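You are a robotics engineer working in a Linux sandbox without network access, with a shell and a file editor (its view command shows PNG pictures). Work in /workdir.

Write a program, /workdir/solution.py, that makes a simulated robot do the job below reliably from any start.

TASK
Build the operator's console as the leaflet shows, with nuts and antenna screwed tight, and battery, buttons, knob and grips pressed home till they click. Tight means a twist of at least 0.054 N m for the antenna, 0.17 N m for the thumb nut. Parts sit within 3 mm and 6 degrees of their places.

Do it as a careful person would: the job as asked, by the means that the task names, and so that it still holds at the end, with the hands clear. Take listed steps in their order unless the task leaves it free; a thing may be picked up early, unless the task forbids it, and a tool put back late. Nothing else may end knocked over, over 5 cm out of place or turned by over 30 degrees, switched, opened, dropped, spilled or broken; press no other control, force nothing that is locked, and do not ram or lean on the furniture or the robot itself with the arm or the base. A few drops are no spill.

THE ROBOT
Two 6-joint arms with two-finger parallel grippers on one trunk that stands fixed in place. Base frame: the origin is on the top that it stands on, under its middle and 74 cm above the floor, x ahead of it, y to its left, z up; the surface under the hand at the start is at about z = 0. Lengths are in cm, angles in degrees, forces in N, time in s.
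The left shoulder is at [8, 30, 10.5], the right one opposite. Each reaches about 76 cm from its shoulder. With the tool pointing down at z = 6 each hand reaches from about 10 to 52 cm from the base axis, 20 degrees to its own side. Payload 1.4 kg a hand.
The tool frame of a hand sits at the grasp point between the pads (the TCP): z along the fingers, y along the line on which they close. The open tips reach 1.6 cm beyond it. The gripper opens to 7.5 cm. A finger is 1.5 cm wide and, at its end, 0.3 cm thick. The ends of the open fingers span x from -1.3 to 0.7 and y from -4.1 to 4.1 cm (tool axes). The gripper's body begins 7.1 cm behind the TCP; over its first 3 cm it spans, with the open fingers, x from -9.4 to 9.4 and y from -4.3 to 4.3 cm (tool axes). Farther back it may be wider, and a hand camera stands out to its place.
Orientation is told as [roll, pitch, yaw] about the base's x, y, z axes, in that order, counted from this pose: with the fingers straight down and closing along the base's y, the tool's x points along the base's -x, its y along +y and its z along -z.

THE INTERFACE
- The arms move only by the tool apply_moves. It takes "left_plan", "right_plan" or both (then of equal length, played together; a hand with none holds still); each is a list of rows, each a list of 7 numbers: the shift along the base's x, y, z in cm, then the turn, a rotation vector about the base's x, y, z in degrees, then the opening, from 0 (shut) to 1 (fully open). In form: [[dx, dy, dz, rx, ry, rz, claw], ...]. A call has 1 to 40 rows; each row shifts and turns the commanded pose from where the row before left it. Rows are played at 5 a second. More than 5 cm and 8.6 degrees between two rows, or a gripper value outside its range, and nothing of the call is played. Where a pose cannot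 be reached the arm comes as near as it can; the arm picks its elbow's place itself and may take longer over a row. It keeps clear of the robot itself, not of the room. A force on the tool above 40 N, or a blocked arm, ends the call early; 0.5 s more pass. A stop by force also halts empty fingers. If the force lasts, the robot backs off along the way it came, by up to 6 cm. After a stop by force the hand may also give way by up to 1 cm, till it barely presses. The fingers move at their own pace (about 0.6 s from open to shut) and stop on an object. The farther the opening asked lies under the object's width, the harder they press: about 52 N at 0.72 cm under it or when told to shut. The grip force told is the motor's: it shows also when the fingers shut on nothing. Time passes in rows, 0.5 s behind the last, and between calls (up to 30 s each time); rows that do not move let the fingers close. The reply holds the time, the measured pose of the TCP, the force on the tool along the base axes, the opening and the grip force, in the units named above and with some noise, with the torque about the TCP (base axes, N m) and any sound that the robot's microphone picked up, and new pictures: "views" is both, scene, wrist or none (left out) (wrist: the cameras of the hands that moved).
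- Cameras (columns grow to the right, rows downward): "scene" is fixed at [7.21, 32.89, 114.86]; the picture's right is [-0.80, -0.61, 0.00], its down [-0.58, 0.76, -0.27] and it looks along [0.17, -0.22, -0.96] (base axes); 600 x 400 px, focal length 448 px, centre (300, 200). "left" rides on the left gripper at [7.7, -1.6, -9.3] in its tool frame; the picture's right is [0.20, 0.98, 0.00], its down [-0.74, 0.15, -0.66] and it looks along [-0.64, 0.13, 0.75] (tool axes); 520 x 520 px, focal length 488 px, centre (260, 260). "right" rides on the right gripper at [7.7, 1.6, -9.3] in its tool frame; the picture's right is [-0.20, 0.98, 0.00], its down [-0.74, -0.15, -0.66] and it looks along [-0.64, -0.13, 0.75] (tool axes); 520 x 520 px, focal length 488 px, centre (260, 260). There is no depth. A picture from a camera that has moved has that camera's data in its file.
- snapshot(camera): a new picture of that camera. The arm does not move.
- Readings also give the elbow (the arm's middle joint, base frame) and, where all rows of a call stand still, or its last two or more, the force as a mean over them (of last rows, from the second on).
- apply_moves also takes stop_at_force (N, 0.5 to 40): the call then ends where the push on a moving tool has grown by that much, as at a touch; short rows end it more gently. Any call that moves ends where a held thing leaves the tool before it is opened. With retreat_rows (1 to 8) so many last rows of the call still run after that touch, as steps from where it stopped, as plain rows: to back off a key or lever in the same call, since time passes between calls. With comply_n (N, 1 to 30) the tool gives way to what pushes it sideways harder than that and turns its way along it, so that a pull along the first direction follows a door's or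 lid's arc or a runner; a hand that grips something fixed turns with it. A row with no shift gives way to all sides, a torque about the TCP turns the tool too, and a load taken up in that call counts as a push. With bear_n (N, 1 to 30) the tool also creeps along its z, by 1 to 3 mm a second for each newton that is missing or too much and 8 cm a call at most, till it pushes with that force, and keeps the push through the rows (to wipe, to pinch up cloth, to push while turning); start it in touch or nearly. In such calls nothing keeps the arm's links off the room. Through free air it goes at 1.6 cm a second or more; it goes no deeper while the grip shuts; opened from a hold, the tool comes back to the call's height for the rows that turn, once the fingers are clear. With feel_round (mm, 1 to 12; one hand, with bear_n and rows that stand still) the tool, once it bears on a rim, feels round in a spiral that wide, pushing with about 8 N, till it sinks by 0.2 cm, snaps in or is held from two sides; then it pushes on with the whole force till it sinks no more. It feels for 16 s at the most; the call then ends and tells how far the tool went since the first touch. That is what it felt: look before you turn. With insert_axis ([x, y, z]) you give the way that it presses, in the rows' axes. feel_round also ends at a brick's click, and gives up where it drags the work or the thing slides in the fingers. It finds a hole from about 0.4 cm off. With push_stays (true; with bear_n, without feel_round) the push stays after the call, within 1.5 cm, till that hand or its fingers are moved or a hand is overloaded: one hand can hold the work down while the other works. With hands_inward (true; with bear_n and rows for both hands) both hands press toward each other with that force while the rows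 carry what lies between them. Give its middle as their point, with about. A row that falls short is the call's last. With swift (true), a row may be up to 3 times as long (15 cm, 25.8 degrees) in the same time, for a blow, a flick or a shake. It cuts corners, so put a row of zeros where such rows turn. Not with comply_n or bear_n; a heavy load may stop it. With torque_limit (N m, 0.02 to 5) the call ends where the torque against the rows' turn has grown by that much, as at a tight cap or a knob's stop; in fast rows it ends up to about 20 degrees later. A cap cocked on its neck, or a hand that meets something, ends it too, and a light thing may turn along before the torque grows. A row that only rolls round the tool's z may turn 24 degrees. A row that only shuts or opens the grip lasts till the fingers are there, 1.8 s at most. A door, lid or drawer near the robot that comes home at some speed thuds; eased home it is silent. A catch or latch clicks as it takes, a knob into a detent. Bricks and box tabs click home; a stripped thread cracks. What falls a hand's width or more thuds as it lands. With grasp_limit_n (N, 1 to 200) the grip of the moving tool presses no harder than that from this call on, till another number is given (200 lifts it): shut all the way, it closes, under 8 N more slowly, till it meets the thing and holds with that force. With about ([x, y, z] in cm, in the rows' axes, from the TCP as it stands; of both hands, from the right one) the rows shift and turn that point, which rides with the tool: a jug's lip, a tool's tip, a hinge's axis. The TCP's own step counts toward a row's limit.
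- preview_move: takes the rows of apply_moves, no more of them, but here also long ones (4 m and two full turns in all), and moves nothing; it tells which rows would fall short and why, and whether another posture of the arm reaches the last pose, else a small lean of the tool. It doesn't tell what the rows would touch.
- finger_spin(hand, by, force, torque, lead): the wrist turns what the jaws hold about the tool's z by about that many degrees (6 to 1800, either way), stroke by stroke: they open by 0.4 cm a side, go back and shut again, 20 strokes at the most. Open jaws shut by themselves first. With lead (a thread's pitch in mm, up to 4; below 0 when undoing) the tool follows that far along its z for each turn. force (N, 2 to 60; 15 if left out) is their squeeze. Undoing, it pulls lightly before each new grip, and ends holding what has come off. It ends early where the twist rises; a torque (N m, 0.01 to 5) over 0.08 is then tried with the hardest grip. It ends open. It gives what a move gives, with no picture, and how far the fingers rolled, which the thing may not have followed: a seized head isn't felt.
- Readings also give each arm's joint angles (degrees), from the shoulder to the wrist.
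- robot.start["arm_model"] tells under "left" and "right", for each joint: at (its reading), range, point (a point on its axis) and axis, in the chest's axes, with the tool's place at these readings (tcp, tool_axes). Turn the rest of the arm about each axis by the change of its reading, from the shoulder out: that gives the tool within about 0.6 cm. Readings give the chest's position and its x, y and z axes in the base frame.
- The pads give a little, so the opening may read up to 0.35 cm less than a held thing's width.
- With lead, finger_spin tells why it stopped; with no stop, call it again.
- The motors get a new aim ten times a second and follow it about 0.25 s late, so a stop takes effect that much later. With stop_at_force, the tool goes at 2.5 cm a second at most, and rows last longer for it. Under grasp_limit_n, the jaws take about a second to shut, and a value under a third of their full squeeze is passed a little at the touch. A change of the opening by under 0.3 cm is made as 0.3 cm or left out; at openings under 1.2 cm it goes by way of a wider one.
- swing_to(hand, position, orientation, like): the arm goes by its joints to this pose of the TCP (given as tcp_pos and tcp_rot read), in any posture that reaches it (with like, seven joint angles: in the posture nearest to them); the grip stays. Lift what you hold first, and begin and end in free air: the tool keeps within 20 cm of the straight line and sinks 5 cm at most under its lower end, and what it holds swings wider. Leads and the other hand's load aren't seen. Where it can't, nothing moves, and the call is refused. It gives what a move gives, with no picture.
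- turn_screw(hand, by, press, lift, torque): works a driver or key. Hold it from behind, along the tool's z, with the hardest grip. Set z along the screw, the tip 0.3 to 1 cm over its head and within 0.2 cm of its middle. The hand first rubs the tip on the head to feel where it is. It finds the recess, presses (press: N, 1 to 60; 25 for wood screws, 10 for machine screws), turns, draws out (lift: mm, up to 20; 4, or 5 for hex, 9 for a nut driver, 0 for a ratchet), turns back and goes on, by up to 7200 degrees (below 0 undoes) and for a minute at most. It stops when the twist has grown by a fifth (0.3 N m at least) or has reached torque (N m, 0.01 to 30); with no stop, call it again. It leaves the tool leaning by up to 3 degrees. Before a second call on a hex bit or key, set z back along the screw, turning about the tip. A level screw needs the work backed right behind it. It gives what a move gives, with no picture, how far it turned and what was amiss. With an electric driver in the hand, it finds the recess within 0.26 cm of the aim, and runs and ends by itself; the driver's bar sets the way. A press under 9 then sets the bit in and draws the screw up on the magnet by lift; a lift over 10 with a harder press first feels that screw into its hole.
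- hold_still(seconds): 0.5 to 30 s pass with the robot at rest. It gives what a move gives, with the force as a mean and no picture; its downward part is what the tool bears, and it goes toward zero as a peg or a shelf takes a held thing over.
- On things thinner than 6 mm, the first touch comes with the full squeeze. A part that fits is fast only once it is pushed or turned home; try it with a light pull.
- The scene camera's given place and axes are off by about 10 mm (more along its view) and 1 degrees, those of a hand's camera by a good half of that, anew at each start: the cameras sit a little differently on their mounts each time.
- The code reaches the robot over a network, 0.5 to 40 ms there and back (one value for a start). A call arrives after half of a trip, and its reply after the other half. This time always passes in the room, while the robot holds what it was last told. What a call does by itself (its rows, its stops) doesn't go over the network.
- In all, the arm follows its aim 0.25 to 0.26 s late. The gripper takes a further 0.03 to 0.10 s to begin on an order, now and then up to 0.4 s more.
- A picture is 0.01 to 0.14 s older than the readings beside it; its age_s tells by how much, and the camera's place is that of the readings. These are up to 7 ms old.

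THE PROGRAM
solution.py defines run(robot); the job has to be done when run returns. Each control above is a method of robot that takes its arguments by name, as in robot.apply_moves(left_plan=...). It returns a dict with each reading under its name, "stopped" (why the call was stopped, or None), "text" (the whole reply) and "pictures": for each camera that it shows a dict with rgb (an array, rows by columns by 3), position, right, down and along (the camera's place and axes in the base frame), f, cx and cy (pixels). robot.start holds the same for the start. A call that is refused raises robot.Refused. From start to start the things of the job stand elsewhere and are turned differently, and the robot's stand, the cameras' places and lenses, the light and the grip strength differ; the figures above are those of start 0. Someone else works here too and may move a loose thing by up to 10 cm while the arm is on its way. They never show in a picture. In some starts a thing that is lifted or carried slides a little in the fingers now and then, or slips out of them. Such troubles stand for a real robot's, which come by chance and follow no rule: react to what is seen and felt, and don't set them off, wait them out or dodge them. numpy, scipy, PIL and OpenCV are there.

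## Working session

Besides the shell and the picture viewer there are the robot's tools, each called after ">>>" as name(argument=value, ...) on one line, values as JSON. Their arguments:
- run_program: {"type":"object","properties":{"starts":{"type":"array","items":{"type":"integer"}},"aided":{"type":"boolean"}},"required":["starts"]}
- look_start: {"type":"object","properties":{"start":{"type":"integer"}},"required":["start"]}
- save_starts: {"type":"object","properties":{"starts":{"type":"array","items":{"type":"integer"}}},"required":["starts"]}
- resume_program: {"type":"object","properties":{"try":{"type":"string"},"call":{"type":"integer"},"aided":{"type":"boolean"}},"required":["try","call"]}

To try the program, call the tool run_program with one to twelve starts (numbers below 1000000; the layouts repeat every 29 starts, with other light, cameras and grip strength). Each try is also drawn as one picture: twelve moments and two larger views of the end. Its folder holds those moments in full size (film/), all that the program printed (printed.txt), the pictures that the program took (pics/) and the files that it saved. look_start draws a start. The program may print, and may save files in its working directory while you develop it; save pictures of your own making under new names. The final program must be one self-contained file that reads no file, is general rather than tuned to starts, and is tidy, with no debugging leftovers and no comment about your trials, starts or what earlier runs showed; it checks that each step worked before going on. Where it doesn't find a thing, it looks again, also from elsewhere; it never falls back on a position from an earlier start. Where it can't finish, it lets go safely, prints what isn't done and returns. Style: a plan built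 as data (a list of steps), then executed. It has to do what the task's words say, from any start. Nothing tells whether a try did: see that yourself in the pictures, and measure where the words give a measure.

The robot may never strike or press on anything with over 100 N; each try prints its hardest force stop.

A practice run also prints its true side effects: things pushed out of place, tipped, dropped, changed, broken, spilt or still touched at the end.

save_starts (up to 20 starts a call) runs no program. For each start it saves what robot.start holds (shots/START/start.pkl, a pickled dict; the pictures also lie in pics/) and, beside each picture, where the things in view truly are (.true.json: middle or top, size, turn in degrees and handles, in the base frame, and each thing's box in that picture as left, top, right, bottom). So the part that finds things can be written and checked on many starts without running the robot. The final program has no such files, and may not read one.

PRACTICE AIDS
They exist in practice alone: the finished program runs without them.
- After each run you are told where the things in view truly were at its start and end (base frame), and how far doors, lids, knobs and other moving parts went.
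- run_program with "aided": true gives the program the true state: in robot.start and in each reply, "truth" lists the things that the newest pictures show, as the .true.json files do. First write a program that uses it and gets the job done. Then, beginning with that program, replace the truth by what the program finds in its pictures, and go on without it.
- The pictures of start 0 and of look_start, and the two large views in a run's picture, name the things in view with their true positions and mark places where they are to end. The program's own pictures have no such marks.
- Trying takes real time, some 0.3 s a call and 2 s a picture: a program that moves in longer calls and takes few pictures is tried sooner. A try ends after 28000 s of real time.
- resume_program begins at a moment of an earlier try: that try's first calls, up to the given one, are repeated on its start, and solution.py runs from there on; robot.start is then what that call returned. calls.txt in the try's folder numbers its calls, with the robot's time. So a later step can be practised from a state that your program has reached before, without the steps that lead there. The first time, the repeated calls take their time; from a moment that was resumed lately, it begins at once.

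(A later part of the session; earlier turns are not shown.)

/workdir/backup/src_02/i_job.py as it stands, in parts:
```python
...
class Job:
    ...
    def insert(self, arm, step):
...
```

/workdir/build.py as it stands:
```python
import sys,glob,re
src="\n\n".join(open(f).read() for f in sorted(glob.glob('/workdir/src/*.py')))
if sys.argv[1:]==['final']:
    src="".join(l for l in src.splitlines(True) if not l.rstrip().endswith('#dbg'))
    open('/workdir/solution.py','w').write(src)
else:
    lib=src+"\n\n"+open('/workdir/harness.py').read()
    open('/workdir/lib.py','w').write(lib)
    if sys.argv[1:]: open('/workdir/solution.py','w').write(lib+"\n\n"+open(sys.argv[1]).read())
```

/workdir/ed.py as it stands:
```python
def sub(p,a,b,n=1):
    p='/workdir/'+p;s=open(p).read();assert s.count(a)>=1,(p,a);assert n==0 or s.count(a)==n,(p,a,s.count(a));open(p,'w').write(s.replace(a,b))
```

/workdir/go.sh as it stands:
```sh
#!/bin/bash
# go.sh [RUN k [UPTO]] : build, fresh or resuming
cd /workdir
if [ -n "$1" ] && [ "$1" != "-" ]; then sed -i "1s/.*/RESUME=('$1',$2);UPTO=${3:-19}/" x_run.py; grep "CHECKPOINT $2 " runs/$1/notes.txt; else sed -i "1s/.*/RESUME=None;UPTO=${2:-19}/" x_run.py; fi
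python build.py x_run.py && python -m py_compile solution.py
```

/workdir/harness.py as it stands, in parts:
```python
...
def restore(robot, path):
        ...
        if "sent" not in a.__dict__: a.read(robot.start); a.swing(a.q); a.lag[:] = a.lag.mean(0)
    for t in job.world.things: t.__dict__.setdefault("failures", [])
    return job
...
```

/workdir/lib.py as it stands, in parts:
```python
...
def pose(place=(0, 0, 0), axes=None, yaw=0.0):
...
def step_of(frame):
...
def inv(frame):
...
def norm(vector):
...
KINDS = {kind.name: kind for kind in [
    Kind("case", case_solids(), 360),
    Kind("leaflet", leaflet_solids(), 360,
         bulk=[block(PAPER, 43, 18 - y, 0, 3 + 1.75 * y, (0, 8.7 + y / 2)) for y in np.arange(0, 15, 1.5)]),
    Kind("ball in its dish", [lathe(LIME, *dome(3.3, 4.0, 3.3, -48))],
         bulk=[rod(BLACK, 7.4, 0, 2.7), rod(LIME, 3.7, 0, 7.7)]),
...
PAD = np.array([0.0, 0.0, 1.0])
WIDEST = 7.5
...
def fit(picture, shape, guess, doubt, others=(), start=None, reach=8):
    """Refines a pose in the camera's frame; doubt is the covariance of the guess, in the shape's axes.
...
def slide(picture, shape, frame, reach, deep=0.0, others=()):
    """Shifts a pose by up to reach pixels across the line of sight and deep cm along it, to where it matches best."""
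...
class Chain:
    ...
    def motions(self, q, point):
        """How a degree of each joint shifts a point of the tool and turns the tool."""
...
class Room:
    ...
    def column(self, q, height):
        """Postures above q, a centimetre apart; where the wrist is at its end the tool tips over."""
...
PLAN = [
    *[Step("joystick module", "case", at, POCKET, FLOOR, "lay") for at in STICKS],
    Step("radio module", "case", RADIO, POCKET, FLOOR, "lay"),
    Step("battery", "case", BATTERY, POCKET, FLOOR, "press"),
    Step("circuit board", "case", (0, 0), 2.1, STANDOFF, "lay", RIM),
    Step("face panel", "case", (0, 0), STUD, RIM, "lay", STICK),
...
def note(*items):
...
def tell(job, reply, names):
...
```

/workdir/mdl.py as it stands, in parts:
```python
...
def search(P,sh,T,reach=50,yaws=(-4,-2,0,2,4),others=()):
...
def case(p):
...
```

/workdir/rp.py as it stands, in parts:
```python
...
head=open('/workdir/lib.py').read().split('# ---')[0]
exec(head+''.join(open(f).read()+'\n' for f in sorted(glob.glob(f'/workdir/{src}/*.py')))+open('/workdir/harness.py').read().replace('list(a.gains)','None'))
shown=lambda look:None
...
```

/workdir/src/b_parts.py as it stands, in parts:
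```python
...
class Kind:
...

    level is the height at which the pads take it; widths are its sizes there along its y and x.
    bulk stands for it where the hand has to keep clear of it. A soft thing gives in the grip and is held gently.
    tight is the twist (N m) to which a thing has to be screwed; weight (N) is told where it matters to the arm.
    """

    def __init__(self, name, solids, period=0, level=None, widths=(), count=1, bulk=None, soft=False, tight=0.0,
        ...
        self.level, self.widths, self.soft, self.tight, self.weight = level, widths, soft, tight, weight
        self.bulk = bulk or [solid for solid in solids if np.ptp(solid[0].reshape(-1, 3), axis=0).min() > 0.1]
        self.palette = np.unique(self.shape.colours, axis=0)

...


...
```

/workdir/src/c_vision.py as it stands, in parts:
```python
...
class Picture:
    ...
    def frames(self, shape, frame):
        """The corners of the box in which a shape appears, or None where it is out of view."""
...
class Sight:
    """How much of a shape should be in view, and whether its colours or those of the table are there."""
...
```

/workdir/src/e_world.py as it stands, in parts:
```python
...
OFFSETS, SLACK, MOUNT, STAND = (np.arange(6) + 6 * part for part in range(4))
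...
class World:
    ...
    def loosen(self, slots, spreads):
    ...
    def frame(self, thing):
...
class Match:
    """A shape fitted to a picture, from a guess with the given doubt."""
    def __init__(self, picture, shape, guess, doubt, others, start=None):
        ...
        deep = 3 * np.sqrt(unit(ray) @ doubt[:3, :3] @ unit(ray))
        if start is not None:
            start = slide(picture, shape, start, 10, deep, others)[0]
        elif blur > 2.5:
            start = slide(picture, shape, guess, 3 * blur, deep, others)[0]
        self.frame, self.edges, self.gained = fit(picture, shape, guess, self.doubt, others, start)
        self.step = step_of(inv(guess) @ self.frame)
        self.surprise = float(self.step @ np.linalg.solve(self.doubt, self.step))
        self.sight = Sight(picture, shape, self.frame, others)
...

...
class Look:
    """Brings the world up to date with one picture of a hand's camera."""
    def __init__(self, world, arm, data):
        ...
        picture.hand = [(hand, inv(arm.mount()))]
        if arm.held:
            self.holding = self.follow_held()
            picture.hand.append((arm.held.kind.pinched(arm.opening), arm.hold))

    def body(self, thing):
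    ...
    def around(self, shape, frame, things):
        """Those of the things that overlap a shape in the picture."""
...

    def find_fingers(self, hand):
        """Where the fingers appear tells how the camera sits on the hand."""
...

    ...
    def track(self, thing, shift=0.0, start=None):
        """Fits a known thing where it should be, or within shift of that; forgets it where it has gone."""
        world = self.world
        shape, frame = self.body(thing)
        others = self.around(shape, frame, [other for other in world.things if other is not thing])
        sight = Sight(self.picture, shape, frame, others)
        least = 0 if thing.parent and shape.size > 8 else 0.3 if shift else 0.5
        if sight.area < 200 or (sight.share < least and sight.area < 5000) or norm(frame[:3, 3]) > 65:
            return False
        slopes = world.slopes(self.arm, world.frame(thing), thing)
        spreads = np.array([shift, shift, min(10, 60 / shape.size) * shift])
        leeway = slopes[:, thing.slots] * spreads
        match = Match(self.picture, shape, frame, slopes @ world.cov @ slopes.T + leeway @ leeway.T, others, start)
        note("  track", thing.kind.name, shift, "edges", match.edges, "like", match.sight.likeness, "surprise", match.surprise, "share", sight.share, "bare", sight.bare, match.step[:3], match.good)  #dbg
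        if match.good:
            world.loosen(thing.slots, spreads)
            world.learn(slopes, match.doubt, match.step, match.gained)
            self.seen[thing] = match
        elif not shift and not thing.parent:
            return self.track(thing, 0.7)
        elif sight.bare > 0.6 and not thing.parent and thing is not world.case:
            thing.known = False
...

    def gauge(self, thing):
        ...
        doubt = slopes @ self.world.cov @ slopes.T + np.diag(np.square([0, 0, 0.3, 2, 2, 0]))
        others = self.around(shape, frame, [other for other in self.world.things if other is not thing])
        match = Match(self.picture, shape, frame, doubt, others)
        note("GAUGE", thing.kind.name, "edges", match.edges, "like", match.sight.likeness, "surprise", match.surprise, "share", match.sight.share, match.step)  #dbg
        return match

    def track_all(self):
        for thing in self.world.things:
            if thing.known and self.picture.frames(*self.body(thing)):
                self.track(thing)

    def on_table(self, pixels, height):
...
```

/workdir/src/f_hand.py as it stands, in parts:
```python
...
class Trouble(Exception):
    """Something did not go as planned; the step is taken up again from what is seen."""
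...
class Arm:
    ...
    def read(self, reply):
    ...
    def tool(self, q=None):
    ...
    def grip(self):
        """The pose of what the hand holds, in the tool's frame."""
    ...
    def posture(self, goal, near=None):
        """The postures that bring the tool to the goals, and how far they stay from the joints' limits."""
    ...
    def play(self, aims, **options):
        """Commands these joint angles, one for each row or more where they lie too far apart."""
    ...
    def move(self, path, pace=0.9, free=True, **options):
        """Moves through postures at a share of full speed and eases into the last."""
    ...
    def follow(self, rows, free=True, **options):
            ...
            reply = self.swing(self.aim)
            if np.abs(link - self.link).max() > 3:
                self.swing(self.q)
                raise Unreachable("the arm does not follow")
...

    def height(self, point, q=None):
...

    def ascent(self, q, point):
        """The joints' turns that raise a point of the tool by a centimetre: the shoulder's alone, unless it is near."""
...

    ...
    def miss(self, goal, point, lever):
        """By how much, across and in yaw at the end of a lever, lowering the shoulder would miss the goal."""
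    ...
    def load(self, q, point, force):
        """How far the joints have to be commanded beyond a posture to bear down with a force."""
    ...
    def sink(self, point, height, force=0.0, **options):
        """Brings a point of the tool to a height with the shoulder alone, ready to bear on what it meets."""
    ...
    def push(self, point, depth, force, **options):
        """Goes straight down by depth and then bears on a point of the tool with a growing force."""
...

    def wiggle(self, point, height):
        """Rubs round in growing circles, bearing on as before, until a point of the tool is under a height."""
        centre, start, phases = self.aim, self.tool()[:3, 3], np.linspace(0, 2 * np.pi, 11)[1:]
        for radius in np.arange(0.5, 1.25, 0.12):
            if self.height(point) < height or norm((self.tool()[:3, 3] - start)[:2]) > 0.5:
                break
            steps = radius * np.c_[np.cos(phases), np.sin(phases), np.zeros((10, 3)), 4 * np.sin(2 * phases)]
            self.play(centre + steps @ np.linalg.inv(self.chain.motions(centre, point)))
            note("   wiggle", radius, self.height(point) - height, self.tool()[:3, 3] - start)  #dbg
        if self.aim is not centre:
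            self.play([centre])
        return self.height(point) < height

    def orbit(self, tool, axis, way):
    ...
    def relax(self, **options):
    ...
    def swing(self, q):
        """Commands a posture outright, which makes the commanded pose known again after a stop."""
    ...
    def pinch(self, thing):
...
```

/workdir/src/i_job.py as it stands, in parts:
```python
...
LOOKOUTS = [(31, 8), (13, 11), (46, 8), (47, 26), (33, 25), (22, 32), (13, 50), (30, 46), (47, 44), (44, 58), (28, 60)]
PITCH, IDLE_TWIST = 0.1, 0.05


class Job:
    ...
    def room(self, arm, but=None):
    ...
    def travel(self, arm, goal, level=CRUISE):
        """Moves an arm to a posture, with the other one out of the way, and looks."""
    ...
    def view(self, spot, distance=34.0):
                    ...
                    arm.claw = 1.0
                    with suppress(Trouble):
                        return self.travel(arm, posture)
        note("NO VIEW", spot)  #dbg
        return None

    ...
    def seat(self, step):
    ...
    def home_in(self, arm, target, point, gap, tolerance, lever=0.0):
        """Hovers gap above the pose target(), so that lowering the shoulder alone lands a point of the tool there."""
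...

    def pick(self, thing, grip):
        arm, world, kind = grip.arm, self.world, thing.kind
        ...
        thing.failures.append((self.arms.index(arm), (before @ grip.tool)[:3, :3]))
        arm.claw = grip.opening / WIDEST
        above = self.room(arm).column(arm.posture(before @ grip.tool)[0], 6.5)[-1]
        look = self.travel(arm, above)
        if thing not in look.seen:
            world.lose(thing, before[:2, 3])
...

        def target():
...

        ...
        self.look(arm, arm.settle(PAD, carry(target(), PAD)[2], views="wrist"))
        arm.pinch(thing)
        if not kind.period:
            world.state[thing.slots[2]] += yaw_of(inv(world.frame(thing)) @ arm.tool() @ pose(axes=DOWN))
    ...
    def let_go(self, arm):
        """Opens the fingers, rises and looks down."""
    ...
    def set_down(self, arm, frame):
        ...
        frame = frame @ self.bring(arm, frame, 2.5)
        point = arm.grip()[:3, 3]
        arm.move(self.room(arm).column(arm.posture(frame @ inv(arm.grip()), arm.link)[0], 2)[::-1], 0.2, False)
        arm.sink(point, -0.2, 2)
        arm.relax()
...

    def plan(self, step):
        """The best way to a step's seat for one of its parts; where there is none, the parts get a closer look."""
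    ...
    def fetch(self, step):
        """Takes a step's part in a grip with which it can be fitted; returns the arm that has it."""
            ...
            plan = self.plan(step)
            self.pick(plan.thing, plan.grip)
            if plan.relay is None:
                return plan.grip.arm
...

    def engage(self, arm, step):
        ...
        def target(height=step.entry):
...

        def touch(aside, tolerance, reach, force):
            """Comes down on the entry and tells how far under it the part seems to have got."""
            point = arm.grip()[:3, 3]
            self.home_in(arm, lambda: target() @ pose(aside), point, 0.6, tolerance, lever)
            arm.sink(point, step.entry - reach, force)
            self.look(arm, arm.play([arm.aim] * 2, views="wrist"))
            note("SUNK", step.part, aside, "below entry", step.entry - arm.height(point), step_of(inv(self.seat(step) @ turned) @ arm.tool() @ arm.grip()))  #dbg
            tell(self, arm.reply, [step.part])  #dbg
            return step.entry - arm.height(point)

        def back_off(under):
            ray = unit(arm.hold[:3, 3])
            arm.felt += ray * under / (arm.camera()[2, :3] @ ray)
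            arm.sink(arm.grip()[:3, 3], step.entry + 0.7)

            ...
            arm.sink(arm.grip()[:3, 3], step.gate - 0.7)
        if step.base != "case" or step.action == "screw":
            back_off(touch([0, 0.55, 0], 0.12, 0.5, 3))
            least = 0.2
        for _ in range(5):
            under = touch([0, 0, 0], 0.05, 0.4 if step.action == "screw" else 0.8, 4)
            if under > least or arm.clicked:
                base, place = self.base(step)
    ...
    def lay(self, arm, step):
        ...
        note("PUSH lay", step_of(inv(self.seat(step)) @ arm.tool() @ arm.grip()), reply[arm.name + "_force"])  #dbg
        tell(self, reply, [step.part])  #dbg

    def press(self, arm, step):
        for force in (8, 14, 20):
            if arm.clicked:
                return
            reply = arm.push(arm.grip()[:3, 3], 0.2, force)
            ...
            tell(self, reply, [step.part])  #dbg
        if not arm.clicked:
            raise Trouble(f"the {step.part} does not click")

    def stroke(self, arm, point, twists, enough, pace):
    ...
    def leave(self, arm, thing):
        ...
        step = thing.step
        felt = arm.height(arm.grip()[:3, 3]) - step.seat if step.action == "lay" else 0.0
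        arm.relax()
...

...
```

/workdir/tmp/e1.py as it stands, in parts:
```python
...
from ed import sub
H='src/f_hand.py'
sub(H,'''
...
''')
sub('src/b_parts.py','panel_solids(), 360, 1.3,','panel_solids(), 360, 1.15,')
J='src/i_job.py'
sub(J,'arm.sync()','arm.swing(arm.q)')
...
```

```bash
cd /workdir; grep -E 'CHECKPOINT [6-9]' runs/030_start2/notes.txt; awk -F'[[ ]' '$2>=640 && $2<=712' runs/030_start2/notes.txt | grep -E 'SPUN (back|grip)|trim|settle|late|GRIP|STROKE|home|SUNK' | grep -v "late \[[^]]*\] way \[[^]]*\]XX" | cut -c1-100 | tail -48
```

```text
[210 294s] CHECKPOINT 6 call 210
[387 602s] CHECKPOINT 7 call 387
[584 929s] CHECKPOINT 8 call 584
[907 1434s] CHECKPOINT 9 call 907
[684 1068s]    trim [-0.24  2.21  0.  ]
[685 1070s]     late [ 0.    0.    0.    0.17 -0.17 -0.  ] way [ 0  0  0 -1 -1  0]
[685 1070s]    trim [0.11 1.81 0.  ]
[686 1072s]     late [ 0.    0.   -0.    0.15  0.49 -0.  ] way [ 0  0  0 -1 -1  0]
[686 1072s]    trim [0.07 1.8  0.  ]
[687 1074s]     late [ 0.    0.   -0.    0.1   0.18 -0.  ] way [ 0  0  0 -1 -1  0]
[687 1074s]    trim [-0.17  1.91  0.  ]
[688 1076s]     late [ 0.    0.   -0.   -0.01  0.34 -0.  ] way [ 0  0  0 -1 -1  0]
[689 1076s]   home 2.53 over 0.73 tilt 2.77
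[689 1076s]    trim [0.82 2.39 0.  ]
[690 1078s]     late [ 0.    0.    0.    0.3   0.15 -0.  ] way [ 0  0  0 -1 -1  0]
[690 1078s]    trim [0.45 2.56 0.  ]
[691 1080s]     late [ 0.    0.    0.    0.28  0.25 -0.  ] way [ 0  0  0 -1 -1  0]
[691 1080s]    trim [0.21 2.35 0.  ]
[692 1082s]     late [ 0.    0.   -0.    0.11  0.52 -0.  ] way [ 0  0  0 -1 -1  0]
[692 1082s]    trim [0.12 2.3  0.  ]
[693 1084s]     late [ 0.    0.    0.    0.16  0.22 -0.  ] way [ 0  0  0 -1 -1  0]
[694 1084s]   home 2.75 over 0.68 tilt 4.08
[694 1084s]    trim [-0.03  2.75  0.  ]
[695 1086s]     late [ 0.    0.    0.    0.16  0.16 -0.  ] way [ 0  0  0 -1 -1  0]
[695 1086s]    trim [-0.39  2.97  0.  ]
[696 1088s]     late [ 0.   -0.    0.    0.22  0.48  0.  ] way [ 0  0  0 -1 -1  0]
[696 1088s]    trim [-0.33  2.87  0.  ]
[697 1090s]     late [ 0.   -0.    0.    0.22  0.44 -0.  ] way [ 0  0  0 -1 -1  0]
[697 1090s]    trim [-0.17  3.07  0.  ]
[698 1092s]     late [ 0.    0.   -0.    0.12  0.57 -0.  ] way [ 0  0  0 -1 -1  0]
[699 1092s]   home 3.05 over 0.61 tilt 5.80
[699 1092s]    trim [0.07 3.05 0.  ]
[700 1094s]     late [0.   0.   0.   0.24 0.24 0.  ] way [ 0  0  0 -1 -1  0]
[700 1094s]    trim [-0.03  3.1   0.  ]
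[701 1096s]     late [ 0.    0.    0.    0.25  0.58 -0.  ] way [ 0  0  0 -1 -1  0]
[701 1096s]    trim [-0.12  3.1   0.  ]
[702 1098s]     late [ 0.    0.   -0.    0.13  0.48 -0.  ] way [ 0  0  0 -1 -1  0]
[702 1098s]    trim [-0.19  3.18  0.  ]
[703 1100s]     late [ 0.    0.   -0.    0.1   0.61 -0.  ] way [ 0  0  0 -1 -1  0]
[705 1102s]     late [ 0.  2.  0. -0.  0.  0.] way [0 1 0 0 0 0]
[706 1103s] SUNK antenna [0, 0, 0] below entry -0.57 [-0.37  0.    1.37 -2.19 -7.28 -6.52]
[707 1105s]     late [ 0.   0.4 -0.   0.   0.  -0. ] way [ 0 -1  0  0  0  0]
[707 1105s]   home 1.82 over 0.33 tilt 7.60
[708 1107s]     late [ 0.08  0.   -0.   -0.51  0.22 -0.37] way [ 1 -1 -1  1  1 -1]
[709 1107s]   home 2.66 over 0.51 tilt 1.16
[709 1107s]    trim [ 2.3  -1.33 -0.  ]
[710 1109s]     late [-0.    0.   -0.   -3.56  0.92  0.  ] way [ 0  0  0 -1  1  0]
[710 1109s]    trim [-12.6  -10.05  -0.  ]
[711 1111s]     late [ 0.    0.   -0.   -0.15  0.46  0.  ] way [0 0 0 1 1 0]
[711 1111s]    trim [-0.34 -1.91 -0.  ]
[712 1113s]     late [ 0.  -0.   0.   0.5  0.8  0. ] way [0 0 0 1 1 0]
[712 1113s]    trim [-1.36 -2.96 -0.  ]
```

```bash
cd /workdir; awk -F'[[ ]' '$2>=584 && $2<=740' runs/030_start2/notes.txt | grep -E 'GRIP|SUNK|TRUTH ant|SLID|PLAN|home' | cut -c1-130 | awk '!/home/ || (n++ % 3==0)' | head -40; python lk.py 030_start2 130 $(awk -F'[[ ]' '$2>=595 && $2<=640 && /LOOK/ {print $2}' runs/030_start2/notes.txt | head -8)
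```

```text
[584 929s] PLAN antenna 4.87 right [ 30.86 -53.73] lean [-0. -0.] None 1.80
[585 936s]   home 12.56 over 6.42 tilt 11.77
[595 946s] GRIP antenna right opening 1.28 pad in part [0.06 0.01 1.25] off [   0.05    0.02   -0.05   -0.86    0.61 -164.45]
[596 954s]   home 1.99 over 1.70 tilt 3.69
[600 959s] SUNK antenna [0, 0.55, 0] below entry 0.54 [-0.03  0.11  0.26  0.19  0.22  0.75]
[600 959s] TRUTH antenna [ 36.  -19.7   7.9] -149.00 tilt 0 foot [4.8, 11.0]
[602 960s]   home 4.65 over 0.45 tilt 0.33
[617 980s]   home 4.07 over 0.39 tilt 0.39
[627 992s] SLID 6.51 2.85 [-0.07  0.01  0.09  0.23  1.1   0.02]
[634 1002s] SUNK antenna [0, 0, 0] below entry 0.03 [-0.42  0.13  0.86 -0.01 -0.1  -0.09]
[634 1002s] TRUTH antenna [ 36.  -19.7   7.9] -150.00 tilt 1 foot [4.8, 11.0]
[635 1003s]   home 4.85 over 0.34 tilt 0.20
[648 1018s]   home 5.54 over 0.48 tilt 1.28
[664 1038s] SLID 6.51 3.11 [-0.05  0.01  0.04  0.52  1.79  0.01]
[664 1038s]   home 7.04 over 0.38 tilt 2.14
[671 1049s] SUNK antenna [0, 0, 0] below entry -0.13 [-0.67  0.24  0.96 -1.14 -3.78 -4.07]
[671 1049s] TRUTH antenna [ 36. -20.   8.] -154.00 tilt 3 foot [4.8, 11.1]
[679 1060s]   home 2.92 over 0.81 tilt 0.16
[694 1084s]   home 2.75 over 0.68 tilt 4.08
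[706 1103s] SUNK antenna [0, 0, 0] below entry -0.57 [-0.37  0.    1.37 -2.19 -7.28 -6.52]
[706 1103s] TRUTH antenna [ 36.2 -19.8   8.5] -157.00 tilt 6 foot [5.3, 11.7]
[709 1107s] SLID 6.51 2.64 [-0.04  0.01  0.05  0.16  1.4  -0.01]
[709 1107s]   home 2.66 over 0.51 tilt 1.16
[725 1131s]   home 1.02 over 0.41 tilt 0.90
```

View /workdir/tmp/c.png

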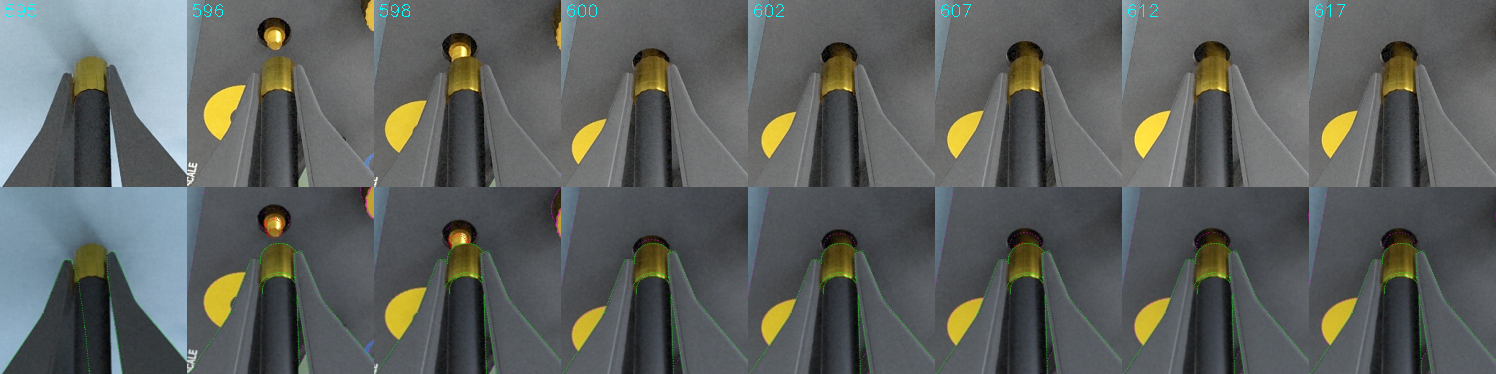

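```bash
cd /workdir; python - <<'E'
import re,glob,collections
import numpy as np
D=collections.defaultdict(list);Z=collections.defaultdict(list)
ent={'thumb nut':5.4,'dust boot':7.9,'ball grip':7.9}
for f in sorted(glob.glob('/workdir/runs/029_*/notes.txt')+glob.glob('/workdir/runs/030_*/notes.txt')):
    ls=open(f).read().split('\n')
    for i,l in enumerate(ls):
        m=re.search(r'SUNK (.*?) \[0, (0.55|0), 0\] below entry (\S+)',l)
        if m:
            k=m.group(1);k='button' if k.endswith('button') and k!='stop button' else k
            D[k,m.group(2)].append(float(m.group(3)))
for k in sorted(D):
    v=np.sort(D[k]);print(k,len(v),'min',v[:3],'q',np.quantile(v,[.25,.5,.75]).round(2),'max',v[-5:])
E
```

```text
('antenna', '0') 40 min [-0.57 -0.13 -0.11] q [0.02 0.07 0.45] max [0.49 0.5  0.5  0.51 0.52]
('antenna', '0.55') 20 min [-0.05 -0.01 -0.01] q [0.01 0.07 0.09] max [0.1  0.13 0.26 0.26 0.54]
('ball grip', '0') 30 min [-0.37  0.67  0.69] q [0.75 0.78 0.8 ] max [0.81 0.81 0.81 0.83 0.83]
('ball grip', '0.55') 29 min [-0.37 -0.34 -0.3 ] q [-0.26 -0.21 -0.09] max [-0.02 -0.01  0.14  0.22  0.61]
('battery', '0') 26 min [0.06 0.15 0.15] q [0.68 0.72 0.76] max [0.78 0.8  0.81 0.82 0.84]
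('button', '0') 63 min [-0.2  -0.04  0.  ] q [0.6  0.62 0.63] max [0.66 0.66 0.67 0.72 0.73]
('button', '0.55') 60 min [-0.13 -0.04 -0.04] q [0.06 0.1  0.13] max [0.18 0.19 0.21 0.23 0.33]
('circuit board', '0') 25 min [-0.36  0.08  0.36] q [0.68 0.76 0.81] max [0.85 0.86 0.88 0.89 0.92]
('dial knob', '0') 15 min [0.42 0.61 0.62] q [0.62 0.65 0.68] max [0.67 0.68 0.68 0.69 0.7 ]
('dial knob', '0.55') 15 min [0.06 0.09 0.1 ] q [0.11 0.13 0.19] max [0.16 0.22 0.23 0.4  0.58]
('dust boot', '0') 28 min [0.36 0.49 0.61] q [0.76 0.95 1.25] max [1.28 1.42 1.43 1.49 1.9 ]
('dust boot', '0.55') 29 min [-0.11 -0.08 -0.01] q [0.02 0.06 0.14] max [0.23 0.24 0.33 0.34 0.76]
('face panel', '0') 23 min [-0.26  0.01  0.04] q [0.97 1.11 1.18] max [1.26 1.32 1.32 1.41 1.43]
('joystick module', '0') 50 min [0.16 0.19 0.22] q [0.82 0.89 0.93] max [0.95 0.96 0.97 0.99 0.99]
('radio module', '0') 24 min [0.04 0.31 0.71] q [0.77 0.78 0.79] max [0.79 0.8  0.82 0.82 0.88]
('stop button', '0') 15 min [0.12 0.31 0.62] q [0.63 0.64 0.66] max [0.65 0.66 0.66 0.66 0.67]
('stop button', '0.55') 15 min [-0.02 -0.01  0.  ] q [0.02 0.04 0.08] max [0.07 0.09 0.11 0.12 0.67]
('thumb nut', '0') 72 min [-0.08 -0.08 -0.06] q [0.01 0.05 0.35] max [0.39 0.39 0.4  0.41 0.42]
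('thumb nut', '0.55') 40 min [-0.07 -0.01  0.01] q [0.05 0.11 0.13] max [0.18 0.2  0.21 0.23 0.27]
```

```bash
cd /workdir; python - <<'E'
from ed import sub
sub('src/f_hand.py','''            if np.abs(link - self.link).max() > 3:
                self.swing(self.q)''','''            if np.abs(link - self.link).max() > 5:
                self.swing(self.q)''')
sub('src/i_job.py','''        def touch(aside, tolerance, reach, force):
            """Comes down on the entry and tells how far under it the part seems to have got."""
            point = arm.grip()[:3, 3]
            self.home_in(arm, lambda: target() @ pose(aside), point, 0.6, tolerance, lever)
            arm.sink(point, step.entry - reach, force)
            self.look(arm, arm.play([arm.aim] * 2, views="wrist"))
            note("SUNK", step.part, aside, "below entry", step.entry - arm.height(point), step_of(inv(self.seat(step) @ turned) @ arm.tool() @ arm.grip()))  #dbg
            tell(self, arm.reply, [step.part])  #dbg
            return step.entry - arm.height(point)
''','''        def sunk():
            """How far under the entry the part seems to have got."""
            self.look(arm, arm.play([arm.aim] * 2, views="wrist"))
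            note("SUNK", step.part, "below entry", step.entry - arm.depth(), step_of(inv(self.seat(step) @ turned) @ arm.tool() @ arm.grip()))  #dbg
            tell(self, arm.reply, [step.part])  #dbg
            return step.entry - arm.depth()

        def touch(aside, tolerance, reach, force):
            note("TOUCH", aside)  #dbg
            self.home_in(arm, lambda: target() @ pose([0, aside, 0]) @ ERROR, arm.grip()[:3, 3], 0.6, tolerance, lever)
            arm.sink(arm.grip()[:3, 3], step.entry - reach, force)
            return sunk()
''')
sub('src/i_job.py','''        if step.base != "case" or step.action == "screw":
            back_off(touch([0, 0.55, 0], 0.12, 0.5, 3))
            least = 0.2
        for _ in range(5):
            under = touch([0, 0, 0], 0.05, 0.4 if step.action == "screw" else 0.8, 4)
            if under > least or arm.clicked:''','''        for aside in (0.55, -0.65) if step.base != "case" or step.action == "screw" else ():
            under, least = touch(aside, 0.12, 0.5, 3), 0.23
            back_off(under - 0.06 if under < 0.35 else 0)
            if under < 0.35:
                break
        for _ in range(4):
            under = before = touch(0, 0.05, 0.4 if step.action == "screw" else 0.8, 4)
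            if under < least and not arm.clicked:
                arm.wiggle(arm.depth() - 0.25)
                under = sunk()
            if under > least or arm.clicked:''')
sub('src/i_job.py','''            back_off(under)
            least = 0.2
''','''            back_off(before - 0.06)
            least = 0.3 if depth > 1 else 0.23
''')
sub('src/i_job.py','''        point = arm.grip()[:3, 3]
        reply = arm.push(point, max(arm.height(point) - step.seat, 0), 3)
''','''        reply = arm.push(arm.grip()[:3, 3], max(arm.depth() - step.seat, 0), 3)
''')
sub('src/i_job.py','''        tell(self, reply, [step.part])  #dbg

    def press''','''        tell(self, reply, [step.part])  #dbg
        if not arm.held.kind.soft and not arm.wiggle(step.seat + 0.45) and arm.depth() > step.seat + 0.65:
            arm.held.step = None
            raise Trouble(f"the {step.part} does not go down")

    def press''')
sub('src/i_job.py','''        if not arm.clicked:
            raise Trouble''','''        if not arm.clicked:
            arm.held.step = None
            raise Trouble''')
sub('src/i_job.py','''felt = arm.height(arm.grip()[:3, 3]) - step.seat if step.action == "lay" else 0.0''','''felt = arm.depth() - step.seat if step.action == "lay" and not thing.kind.soft else 0.0''')
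sub('src/i_job.py','''PITCH, IDLE_TWIST = 0.1, 0.05
''','''PITCH, IDLE_TWIST = 0.1, 0.05
ERROR = np.eye(4)  #dbg
''')
sub('src/f_hand.py','''    def wiggle(self, point, height):
        """Rubs round in growing circles, bearing on as before, until a point of the tool is under a height."""
        centre, start, phases = self.aim, self.tool()[:3, 3], np.linspace(0, 2 * np.pi, 11)[1:]
        for radius in np.arange(0.5, 1.25, 0.12):
            if self.height(point) < height or''','''    def wiggle(self, height):
        """Rubs round in growing circles, bearing on as before, until the held part is under a height."""
        centre, start, phases = self.aim, self.tool()[:3, 3], np.linspace(0, 2 * np.pi, 11)[1:]
        for radius in np.arange(0.5, 1.25, 0.12):
            if self.depth() < height or''')
sub('src/f_hand.py','self.chain.motions(centre, point)))','self.chain.motions(centre, self.grip()[:3, 3])))')
sub('src/f_hand.py','radius, self.height(point) - height, self.tool()','radius, self.depth() - height, self.tool()')
sub('src/f_hand.py','''        return self.height(point) < height
''','''        return self.depth() < height
''')
sub('src/f_hand.py','''    def ascent(self''','''    def depth(self):
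        """The height of the held part's underside."""
        return self.height(self.grip()[:3, 3])

    def ascent(self''')
import re
for f in('src/f_hand.py','src/i_job.py'):
    s=open(f).read();s=s.replace('.depth()','.level()').replace('def depth(','def level(');open(f,'w').write(s)
# rehearsal, J, I
sub('src/i_job.py','''            self.pick(plan.thing, plan.grip)
''','''            if step.gate and plan.relay is None:
                self.hover(plan.grip, self.seat(step))
            self.pick(plan.thing, plan.grip)
''')
sub('src/i_job.py','''        arm.claw = grip.opening / WIDEST
        above = self.room(arm).column(arm.posture(before @ grip.tool)[0], 6.5)[-1]
        look = self.travel(arm, above)
''','''        look = self.hover(grip, before)
''')
sub('src/i_job.py','''    def pick(self, thing, grip):''','''    def hover(self, grip, frame):
        """Looks at a pose of a part from above, with the hand ready for a grip on it."""
        grip.arm.claw = grip.opening / WIDEST
        return self.travel(grip.arm, self.room(grip.arm).column(grip.arm.posture(frame @ grip.tool)[0], 6.5)[-1])

    def pick(self, thing, grip):''')
sub('src/i_job.py','''        arm.pinch(thing)
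        if not kind.period:''','''        if norm(arm.miss(target(), PAD, 0)) > 0.45:
            raise Trouble(f"the fingers are not round the middle of the {kind.name}")
        arm.pinch(thing)
        if not kind.period:''')
sub('src/i_job.py','''                    with suppress(Trouble):
                        self.set_down(arm, frame)
                        break
''','''                    if arm.held:
                        with suppress(Trouble):
                            self.set_down(arm, frame)
''')
# A, B
sub('src/e_world.py','''        if start is not None:
            start = slide(picture, shape, start, 10, deep, others)[0]
        elif blur > 2.5:
            start = slide(picture, shape, guess, 3 * blur, deep, others)[0]
        self.frame, self.edges, self.gained = fit(picture, shape, guess, self.doubt, others, start)
        self.step = step_of(inv(guess) @ self.frame)
''','''        starts = [guess] if start is None else []
        if start is not None or blur > 2.5:
            starts.insert(0, slide(picture, shape, *((guess, 3 * blur) if start is None else (start, 10)), deep, others)[0])
        fits = []
        for start in starts:
            if not fits or fits[0][1] < 0.65:
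                fits.append(fit(picture, shape, guess, self.doubt, others, start))
        self.frame, self.edges, self.gained = max(fits, key=lambda result: result[1])
        self.step = step_of(inv(guess) @ self.frame)
''')
E
cat > t60.py <<'E'
# offline: grip checks from dumped states
import sys,glob,os;os.environ['NOTES']='/dev/stdout'
exec(open('/workdir/lib.py').read())
def st(p):
    class U(_pk.Unpickler):
        def persistent_load(s, k): return KINDS[k[1]] if k[0] == "kind" else PLAN[k[1]] if k[0] == "step" else globals()[k[1]]
    j=U(open(p,'rb')).load()[0]
    for a in j.arms: a.__dict__.setdefault('gains',[a.__dict__.get('gain')])
    return j
if __name__=='__main__' and sys.argv[0].endswith('t60.py'):
  for p in sorted(glob.glob('/workdir/tmp/st_*.pkl')):
    j=st(p)
    for a in j.arms:
        if a.pinching and not a.held and a.name in j.data['pictures']:
            print(p[16:],a.opening);look=Look(j.world,a,j.data['pictures'][a.name]);look.track(a.pinching,0.15)
E
./go.sh - 19; python t60.py | cut -c1-170
```

```text
[0 0s]   track ball grip 0.15 edges 0.45 like 0.46 surprise 0.93 share 0.97 bare 0.00 [0.01 0.05 0.1 ] False
[0 0s]   track ball grip 0.15 edges 0.42 like 0.43 surprise 1.01 share 0.98 bare 0.00 [-0.    0.02  0.1 ] False
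[0 0s]   track white button 0.15 edges 0.72 like 0.53 surprise 1.37 share 0.89 bare 0.04 [ 0.05  0.18 -0.04] True
[0 0s]   track stop button 0.15 edges 0.78 like 0.30 surprise 35.30 share 0.71 bare 0.08 [-0.02 -0.93  0.04] False
[0 0s]   track thumb nut 0.15 edges 0.72 like 0.13 surprise 1.09 share 0.93 bare 0.01 [0.01 0.03 0.03] False
[0 0s]   track antenna 0.15 edges 0.66 like 0.11 surprise 2.72 share 0.97 bare 0.00 [ 0.01  0.11 -0.09] False
[0 0s]   track antenna 0.15 edges 0.71 like 0.05 surprise 7.61 share 0.96 bare 0.01 [0.09 0.04 0.15] False
[0 0s]   track green button 0.15 edges 0.14 like 0.20 surprise 2.65 share 0.55 bare 0.12 [-0.12  0.23  0.03] False
[0 0s]   track yellow button 0.15 edges 0.62 like 0.11 surprise 3.11 share 0.95 bare 0.02 [ 0.06  0.14 -0.14] False
[0 0s]   track dial knob 0.15 edges 0.80 like 0.45 surprise 2.83 share 0.99 bare 0.34 [ 0.08 -0.02 -0.14] True
[0 0s]   track dial knob 0.15 edges 0.82 like 0.51 surprise 1.05 share 0.98 bare 0.31 [ 0.06  0.   -0.09] True
030_start16_1262.pkl 2.45
030_start16_1401.pkl 2.51
030_start16_788.pkl 1.69
030_start16_873.pkl 2.96
030_start1_276.pkl 1.94
030_start1_677.pkl 1.28
030_start1_699.pkl 1.26
030_start1_844.pkl 1.69
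030_start2_987.pkl 1.68
030_start9_928.pkl 2.08
030_start9_943.pkl 2.01
```

```bash
cd /workdir; python - <<'E'
from ed import sub
sub('src/e_world.py','''        shape, frame = self.body(thing)
        others = self.around(shape, frame, [other for other in world.things if other is not thing])
        sight = Sight(self.picture, shape, frame, others)
        least = 0 if thing.parent and shape.size > 8 else 0.3 if shift else 0.5
''','''        shape, frame, others = self.scene(thing)
        sight, mark = Sight(self.picture, shape, frame, others), thing.parent and shape.size > 8
        least = 0 if mark else 0.3 if shift else 0.5
''')
sub('src/e_world.py','''        spreads = np.array([shift, shift, min(10, 60 / shape.size) * shift])
        leeway = slopes[:, thing.slots] * spreads
        match = Match(self.picture, shape, frame, slopes @ world.cov @ slopes.T + leeway @ leeway.T, others, start)
''','''        slots = np.r_[world.case.slots, self.arm.slots[SLACK]] if mark else thing.slots
        spreads = shift * np.r_[1, 1, min(10, 60 / shape.size), np.ones(6)][:len(slots)]
        leeway = np.c_[slopes[:, slots] * spreads, np.diag([0.5, 0.5, 0.5, 3, 3, 3]) * thing.kind.vague]
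        match = Match(self.picture, shape, frame, slopes @ world.cov @ slopes.T + leeway @ leeway.T, others, start)
        match.good |= thing is self.arm.pinching and match.edges > 0.55 and match.surprise < 50
''')
sub('src/e_world.py','''            world.loosen(thing.slots, spreads)
''','''            world.loosen(slots, spreads)
''')
sub('src/e_world.py','''        elif not shift and not thing.parent:
            return self.track(thing, 0.7)
''','''        elif not shift and (not thing.parent or mark and match.edges > 0.5):
            return self.track(thing, 0.3 if mark else 0.7)
''')
sub('src/e_world.py','''        shape, frame = self.body(thing)
        slopes = self.world.slopes(self.arm, self.world.frame(thing), thing)
''','''        shape, frame, others = self.scene(thing)
        slopes = self.world.slopes(self.arm, self.world.frame(thing), thing)
''')
sub('src/e_world.py','''        others = self.around(shape, frame, [other for other in self.world.things if other is not thing])
        match = Match(self.picture, shape, frame, doubt, others)
''','''        match = Match(self.picture, shape, frame, doubt, others)
''')
sub('src/e_world.py','''        for thing in self.world.things:
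            if thing.known and self.picture.frames(*self.body(thing)):
                self.track(thing)
''','''        """Tracks what is in view, first the parts of the console that show most."""
        things = [thing for thing in self.world.things if thing.known and self.picture.frames(*self.body(thing))]
        for thing in sorted(things, key=lambda one: -Sight(self.picture, *self.scene(one)).area * (not one.kind.vague)):
            self.track(thing)
''')
sub('src/e_world.py','''    def find_fingers(self''','''    def scene(self, thing):
        body = self.body(thing)
        return *body, self.around(*body, [other for other in self.world.things if other is not thing])

    def find_fingers(self''')
sub('src/b_parts.py','''        self.bulk = bulk or''','''        self.vague = bulk is not None
        self.bulk = bulk or''')
sub('src/b_parts.py','''    bulk stands for it where the hand has to keep clear of it. A soft thing gives in the grip and is held gently.
''','''    A thing that is only in the way has a vague shape and a bulk for the hand to keep clear of.
    A soft thing gives in the grip and is held gently.
''')
E
./go.sh - 19; python t60.py | grep -c True; cat > t61.py <<'E'
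from t60 import *
for n in ['030_start6_491','030_start6_499','030_start6_511','030_start3_206','030_start3_281']:
    j=st(f'/workdir/tmp/st_{n}.pkl');note(n)
    for a in j.arms:
        if a.name in j.data['pictures']:
            a.read(j.data);look=Look(j.world,a,j.data['pictures'][a.name]);look.track_all()
            if a.held: note('level',a.level())
E
python t61.py | cut -c1-150 | grep -v held
```

```text
8
[0 0s] 030_start6_491
[0 0s]   track face panel 0.00 edges 0.85 like 0.83 surprise 13.59 share 0.66 bare 0.01 [ 0.09  0.14 -0.13] True
[0 0s]   track case 0.00 edges 0.57 like 0.64 surprise 1.34 share 0.09 bare 0.06 [-0.06  0.   -0.05] True
[0 0s]   track joystick module 0.00 edges 0.76 like 0.47 surprise 1.77 share 0.13 bare 0.28 [ 0.   -0.03 -0.02] True
[0 0s]   track circuit board 0.00 edges 0.89 like 0.68 surprise 2.17 share 0.04 bare 0.00 [ 0.    0.02 -0.03] True
[0 0s]   track joystick module 0.00 edges 0.69 like 0.49 surprise 0.01 share 0.10 bare 0.00 [ 0.   -0.01  0.  ] True
[0 0s] level 7.24
[0 0s] 030_start6_499
[0 0s]   track face panel 0.00 edges 0.88 like 0.85 surprise 13.41 share 0.62 bare 0.03 [ 0.01 -0.05 -0.15] True
[0 0s]   track case 0.00 edges 0.83 like 0.68 surprise 7.01 share 0.10 bare 0.08 [-0.14  0.04 -0.08] True
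[0 0s]   track joystick module 0.00 edges 0.78 like 0.50 surprise 1.30 share 0.14 bare 0.23 [ 0.01  0.   -0.03] True
[0 0s]   track circuit board 0.00 edges 0.84 like 0.51 surprise 1.21 share 0.04 bare 0.00 [-0.01  0.01 -0.03] True
[0 0s]   track joystick module 0.00 edges 0.88 like 0.40 surprise 0.00 share 0.06 bare 0.00 [-0. -0.  0.] True
[0 0s] level 5.31
[0 0s] 030_start6_511
[0 0s]   track face panel 0.00 edges 0.85 like 0.85 surprise 14.55 share 0.61 bare 0.02 [ 0.04 -0.05 -0.16] True
[0 0s]   track case 0.00 edges 0.89 like 0.71 surprise 7.63 share 0.11 bare 0.07 [-0.14  0.04 -0.06] True
[0 0s]   track joystick module 0.00 edges 0.82 like 0.48 surprise 1.10 share 0.14 bare 0.23 [ 0.   -0.   -0.03] True
[0 0s]   track circuit board 0.00 edges 0.83 like 0.54 surprise 1.46 share 0.03 bare 0.00 [-0.03  0.   -0.04] True
[0 0s] level 5.59
[0 0s] 030_start3_206
[0 0s]   track face panel 0.00 edges 0.43 like 0.64 surprise 55.12 share 0.33 bare 0.01 [ 0.11 -0.29  0.69] False
[0 0s]   track face panel 0.70 edges 0.81 like 0.75 surprise 56.50 share 0.33 bare 0.01 [ 0.52 -0.3   0.71] False
[0 0s] 030_start3_281
[0 0s]   track face panel 0.00 edges 0.27 like 0.76 surprise 5.06 share 0.36 bare 0.01 [-0.13  0.09  0.09] False
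[0 0s]   track circuit board 0.00 edges 0.75 like 0.42 surprise 4.93 share 0.02 bare 0.00 [0.05 0.21 0.03] True
[0 0s]   track white button 0.00 edges 0.90 like 0.87 surprise 0.44 share 1.00 bare 0.02 [ 0.04 -0.04 -0.  ] True
```

```bash
cd /workdir; python - <<'E'
from ed import sub
sub('src/e_world.py','''        slots = np.r_[world.case.slots, self.arm.slots[SLACK]] if mark else thing.slots
        spreads = shift * np.r_[1, 1, min(10, 60 / shape.size), np.ones(6)][:len(slots)]
''','''        slots = np.r_[(world.case if mark else thing).slots, self.arm.slots[SLACK]]
        spreads = np.r_[shift, shift, min(10, 60 / shape.size) * shift, [min(shift, 0.35)] * 6]
''')
sub('harness.py','''    for t in job.world.things: t.__dict__''','''    for a in job.arms: a.chain.range[2, 0] = STRAIGHTEST; a.lag = a.lag.clip(-0.8, 0.8)
    for t in job.world.things: t.__dict__''')
E
./go.sh 030_start6 5 9; python t61.py | cut -c1-150 | grep -A3 start3_206
```

```text
[184 284s] CHECKPOINT 5 call 184
[0 0s] 030_start3_206
[0 0s]   track face panel 0.00 edges 0.43 like 0.64 surprise 55.12 share 0.33 bare 0.01 [ 0.11 -0.29  0.69] False
[0 0s]   track face panel 0.70 edges 0.82 like 0.76 surprise 4.74 share 0.33 bare 0.01 [ 0.52 -0.3   0.71] True
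[0 0s] 030_start3_281
```

>>> resume_program(try="030_start6", call=184, aided=true)

```text
start 6: the program ran to its end; ended at 1254 s after 647 calls; force stops 0; side effects: none; picture: runs/031_start6/film.png
truly, at the start (base frame, cm): circuit board middle [47.1, -13.8, 2.1], turned -104.0 degrees; face panel middle [56.7, 44.3, 1.0], turned -163.0 degrees; radio module middle [51.9, 3.7, 2.3], turned -137.0 degrees; joystick module middle [47.9, 17.3, 3.6], turned -58.0 degrees; dust boot middle [31.5, 36.9, 1.0], turned -4.0 degrees; dust boot middle [19.1, -30.6, 1.0], turned 77.0 degrees; battery middle [16.4, 14.2, 1.2], turned 45.0 degrees; antenna middle [48.8, -31.5, 3.1], turned -105.0 degrees; thumb nut middle [16.2, 32.2, 0.8], turned -100.0 degrees; ball grip middle [31.7, -28.3, 1.4], turned -15.0 degrees; thumb nut middle [22.3, -13.8, 0.8], turned -132.0 degrees; green button middle [51.8, -4.0, 0.7], turned -64.0 degrees; yellow button middle [50.7, 30.7, 0.7], turned -119.0 degrees; blue button middle [14.8, -7.7, 0.7], turned -152.0 degrees; white button middle [35.0, 30.4, 0.7], turned -11.0 degrees; dial knob middle [22.9, 39.8, 0.9], turned 110.0 degrees
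truly, at the end (base frame, cm): circuit board middle [31.6, 8.0, 3.3], turned -91.0 degrees; face panel middle [31.7, 8.0, 5.0], turned -90.0 degrees; radio module middle [36.0, 0.2, 3.0], turned -91.0 degrees; joystick module middle [27.7, 16.0, 4.3], turned -90.0 degrees; dust boot middle [31.5, 36.9, 1.0], turned -4.0 degrees; joystick module middle [27.6, 0.0, 4.3], turned -90.0 degrees; dust boot middle [19.1, -30.6, 1.0], turned 77.0 degrees; antenna middle [36.0, 0.2, 7.6], turned -40.0 degrees; ball grip middle [23.5, 44.8, 1.4], turned -39.0 degrees; thumb nut middle [32.2, -2.8, 5.1], turned 63.0 degrees; ball grip middle [31.7, -28.3, 1.4], turned -15.0 degrees; thumb nut middle [32.3, 18.8, 5.1], turned -120.0 degrees; green button middle [51.8, -4.0, 0.7], turned -64.0 degrees; yellow button middle [50.7, 30.7, 0.7], turned -119.0 degrees; white button middle [35.0, 30.4, 0.7], turned -11.0 degrees; dial knob middle [22.6, 40.1, 0.9], turned 110.0 degrees
cpu 37
```

```bash
cd /workdir; grep -E 'PLAN|TOUCH|SUNK|wiggle|PUSH|TROUBLE|DRIFT|GAUGE f|DONE|TRUTH face' runs/031_start6/notes.txt | cut -c1-140 | head -70
```

```text
[184 0s] PLAN face panel 14.46 left [54.67 46.34] lean [16. -0.] [37. 48.] 1.80
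[207 320s] PLAN face panel 2.17 left [36.9  48.03] lean [-0. -0.] None 1.80
[226 353s] TOUCH 0
[238 366s] SUNK face panel below entry 1.14 [-0.09 -0.03  0.26 -0.9   1.07  0.12]
[238 366s] TRUTH face panel [31.5  8.1  5.1] -90.00 tilt 1 foot [4.0, 6.3]
[239 368s] PUSH lay [ 0.08  0.08  0.06 -0.73  0.72  0.11] [-0.8, -0.8, 6.7]
[239 368s] TRUTH face panel [31.5  8.   5. ] -90.00 tilt 1 foot [4.0, 6.0]
[242 371s] GAUGE face panel edges 0.83 like 0.85 surprise 0.77 share 0.39 [-0.05 -0.05  0.02 -0.19  0.24  0.24]
[242 371s] TRUTH face panel [31.5  8.   5. ] -90.00 tilt 0 foot [4.0, 5.9]
[242 371s] DONE face panel
[262 376s] PLAN thumb nut 8.29 left [ 22.13 -13.1 ] lean [-0. -0.] None 1.80
[274 396s] TOUCH 0.55
[282 405s] SUNK thumb nut below entry 0.05 [ 0.    0.45  0.95 -0.08  0.52 -0.35]
[283 407s] TOUCH 0
[291 415s] SUNK thumb nut below entry 0.39 [ 0.02 -0.    0.61 -0.59  0.85 -0.42]
[447 687s] DONE thumb nut
[466 690s] PLAN thumb nut 20.12 left [14.53 32.92] lean [-35.  -0.] [37. 40.] 1.80
[478 708s] PLAN thumb nut 8.65 left [37.12 40.11] lean [-0. -0.] None 1.80
[487 726s] TOUCH 0.55
[495 735s] SUNK thumb nut below entry 0.03 [ 0.07  0.71  0.97  0.24 -0.05  1.07]
[496 737s] TOUCH 0
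[502 743s] SUNK thumb nut below entry 0.39 [-0.03 -0.05  0.61 -0.93  0.19  1.12]
[668 1028s] DONE thumb nut
[668 1028s] PLAN antenna 9.97 right [ 49.29 -29.87] lean [-0. -0.] None 1.80
[680 1049s] TOUCH 0.55
[686 1056s] SUNK antenna below entry 0.00 [-0.01  0.51  0.8   3.9   0.16  0.45]
[687 1058s] TOUCH 0
[699 1072s] SUNK antenna below entry 0.57 [ 0.03 -0.03  0.23  0.59 -0.36 -0.4 ]
[830 1251s] DONE antenna
```

```bash
cd /workdir; cat > x_wig.py <<'E'
def run(robot):
    import traceback
    global ERROR
    job=restore(robot,'/workdir/runs/030_start6/ck05.pkl')
    try:
        for n,errs in ((5,[(0,0.25,1.2),(0.25,0,0),(0,-0.15,-0.9),(0.0,0.0,1.2),(0.15,0.2,0)]),(6,[(0.15,0,0),(-0.25,0,0),(0,0.2,0),(0.2,-0.25,0)]),(9,[(0.2,0,0),(-0.3,0.1,0)])):
            step=PLAN[n];arm=job.fetch(step)
            for e in errs+[(0,0,0)]:
                note('CASE',step.part,e);ERROR=pose([e[0],e[1],0],yaw=e[2]);arm.felt=np.zeros(3)
                if n==5: 
                    g=arm.grip();ERROR=g@ERROR@inv(g)
                try:
                    job.engage(arm,step)
                    if n==5: job.lay(arm,step)
                except Trouble as t: note('TROUBLE',t)
                if e!=(0,0,0):
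                    arm.relax();arm.held.step=None;arm.move(job.room(arm).column(arm.link,3)[1:],0.3)
            if n==5: job.leave(arm,arm.held)
            elif n==6: job.let_go(arm)
    except Exception as e:
        print(repr(e));note(traceback.format_exc())
E
python build.py x_wig.py
```

```text
(no output)
```

>>> resume_program(try="030_start6", call=184, aided=true)

```text
start 6: the program ran to its end; ended at 293 s after 2 calls; force stops 0; side effects: none; picture: runs/032_start6/film.png
truly, at the start (base frame, cm): circuit board middle [47.1, -13.8, 2.1], turned -104.0 degrees; face panel middle [56.7, 44.3, 1.0], turned -163.0 degrees; radio module middle [51.9, 3.7, 2.3], turned -137.0 degrees; joystick module middle [47.9, 17.3, 3.6], turned -58.0 degrees; dust boot middle [31.5, 36.9, 1.0], turned -4.0 degrees; dust boot middle [19.1, -30.6, 1.0], turned 77.0 degrees; battery middle [16.4, 14.2, 1.2], turned 45.0 degrees; antenna middle [48.8, -31.5, 3.1], turned -105.0 degrees; thumb nut middle [16.2, 32.2, 0.8], turned -100.0 degrees; ball grip middle [31.7, -28.3, 1.4], turned -15.0 degrees; thumb nut middle [22.3, -13.8, 0.8], turned -132.0 degrees; green button middle [51.8, -4.0, 0.7], turned -64.0 degrees; yellow button middle [50.7, 30.7, 0.7], turned -119.0 degrees; blue button middle [14.8, -7.7, 0.7], turned -152.0 degrees; white button middle [35.0, 30.4, 0.7], turned -11.0 degrees; dial knob middle [22.9, 39.8, 0.9], turned 110.0 degrees
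truly, at the end (base frame, cm): circuit board middle [31.5, 8.0, 3.3], turned -90.0 degrees; face panel middle [56.7, 44.3, 1.0], turned -163.0 degrees; radio module middle [35.9, 0.2, 3.0], turned -90.0 degrees; joystick module middle [27.5, 16.0, 4.3], turned -90.0 degrees; dust boot middle [31.5, 36.9, 1.0], turned -4.0 degrees; joystick module middle [27.5, 0.0, 4.3], turned -90.0 degrees; dust boot middle [19.1, -30.6, 1.0], turned 77.0 degrees; battery middle [35.7, 16.0, 1.9], turned -89.0 degrees; thumb nut middle [16.2, 32.2, 0.8], turned -100.0 degrees; ball grip middle [31.7, -28.3, 1.4], turned -15.0 degrees; thumb nut middle [22.3, -13.8, 0.8], turned -132.0 degrees; green button middle [51.8, -4.0, 0.7], turned -64.0 degrees; yellow button middle [50.7, 30.7, 0.7], turned -119.0 degrees; white button middle [35.0, 30.4, 0.7], turned -11.0 degrees; dial knob middle [22.9, 39.8, 0.9], turned 110.0 degrees; leaflet middle [66.6, 6.8, 13.3], turned -92.0 degrees
Trouble('the face panel is not where it was')
```

```bash
cd /workdir; grep -E 'CASE|SUNK|wiggle|PUSH|TROUBLE|DRIFT|GAUGE f|DONE|TRUTH face|Error' runs/032_start6/notes.txt | cut -c1-110 | sed 's/below entry//' | head -120
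```

```text
(no output)
```

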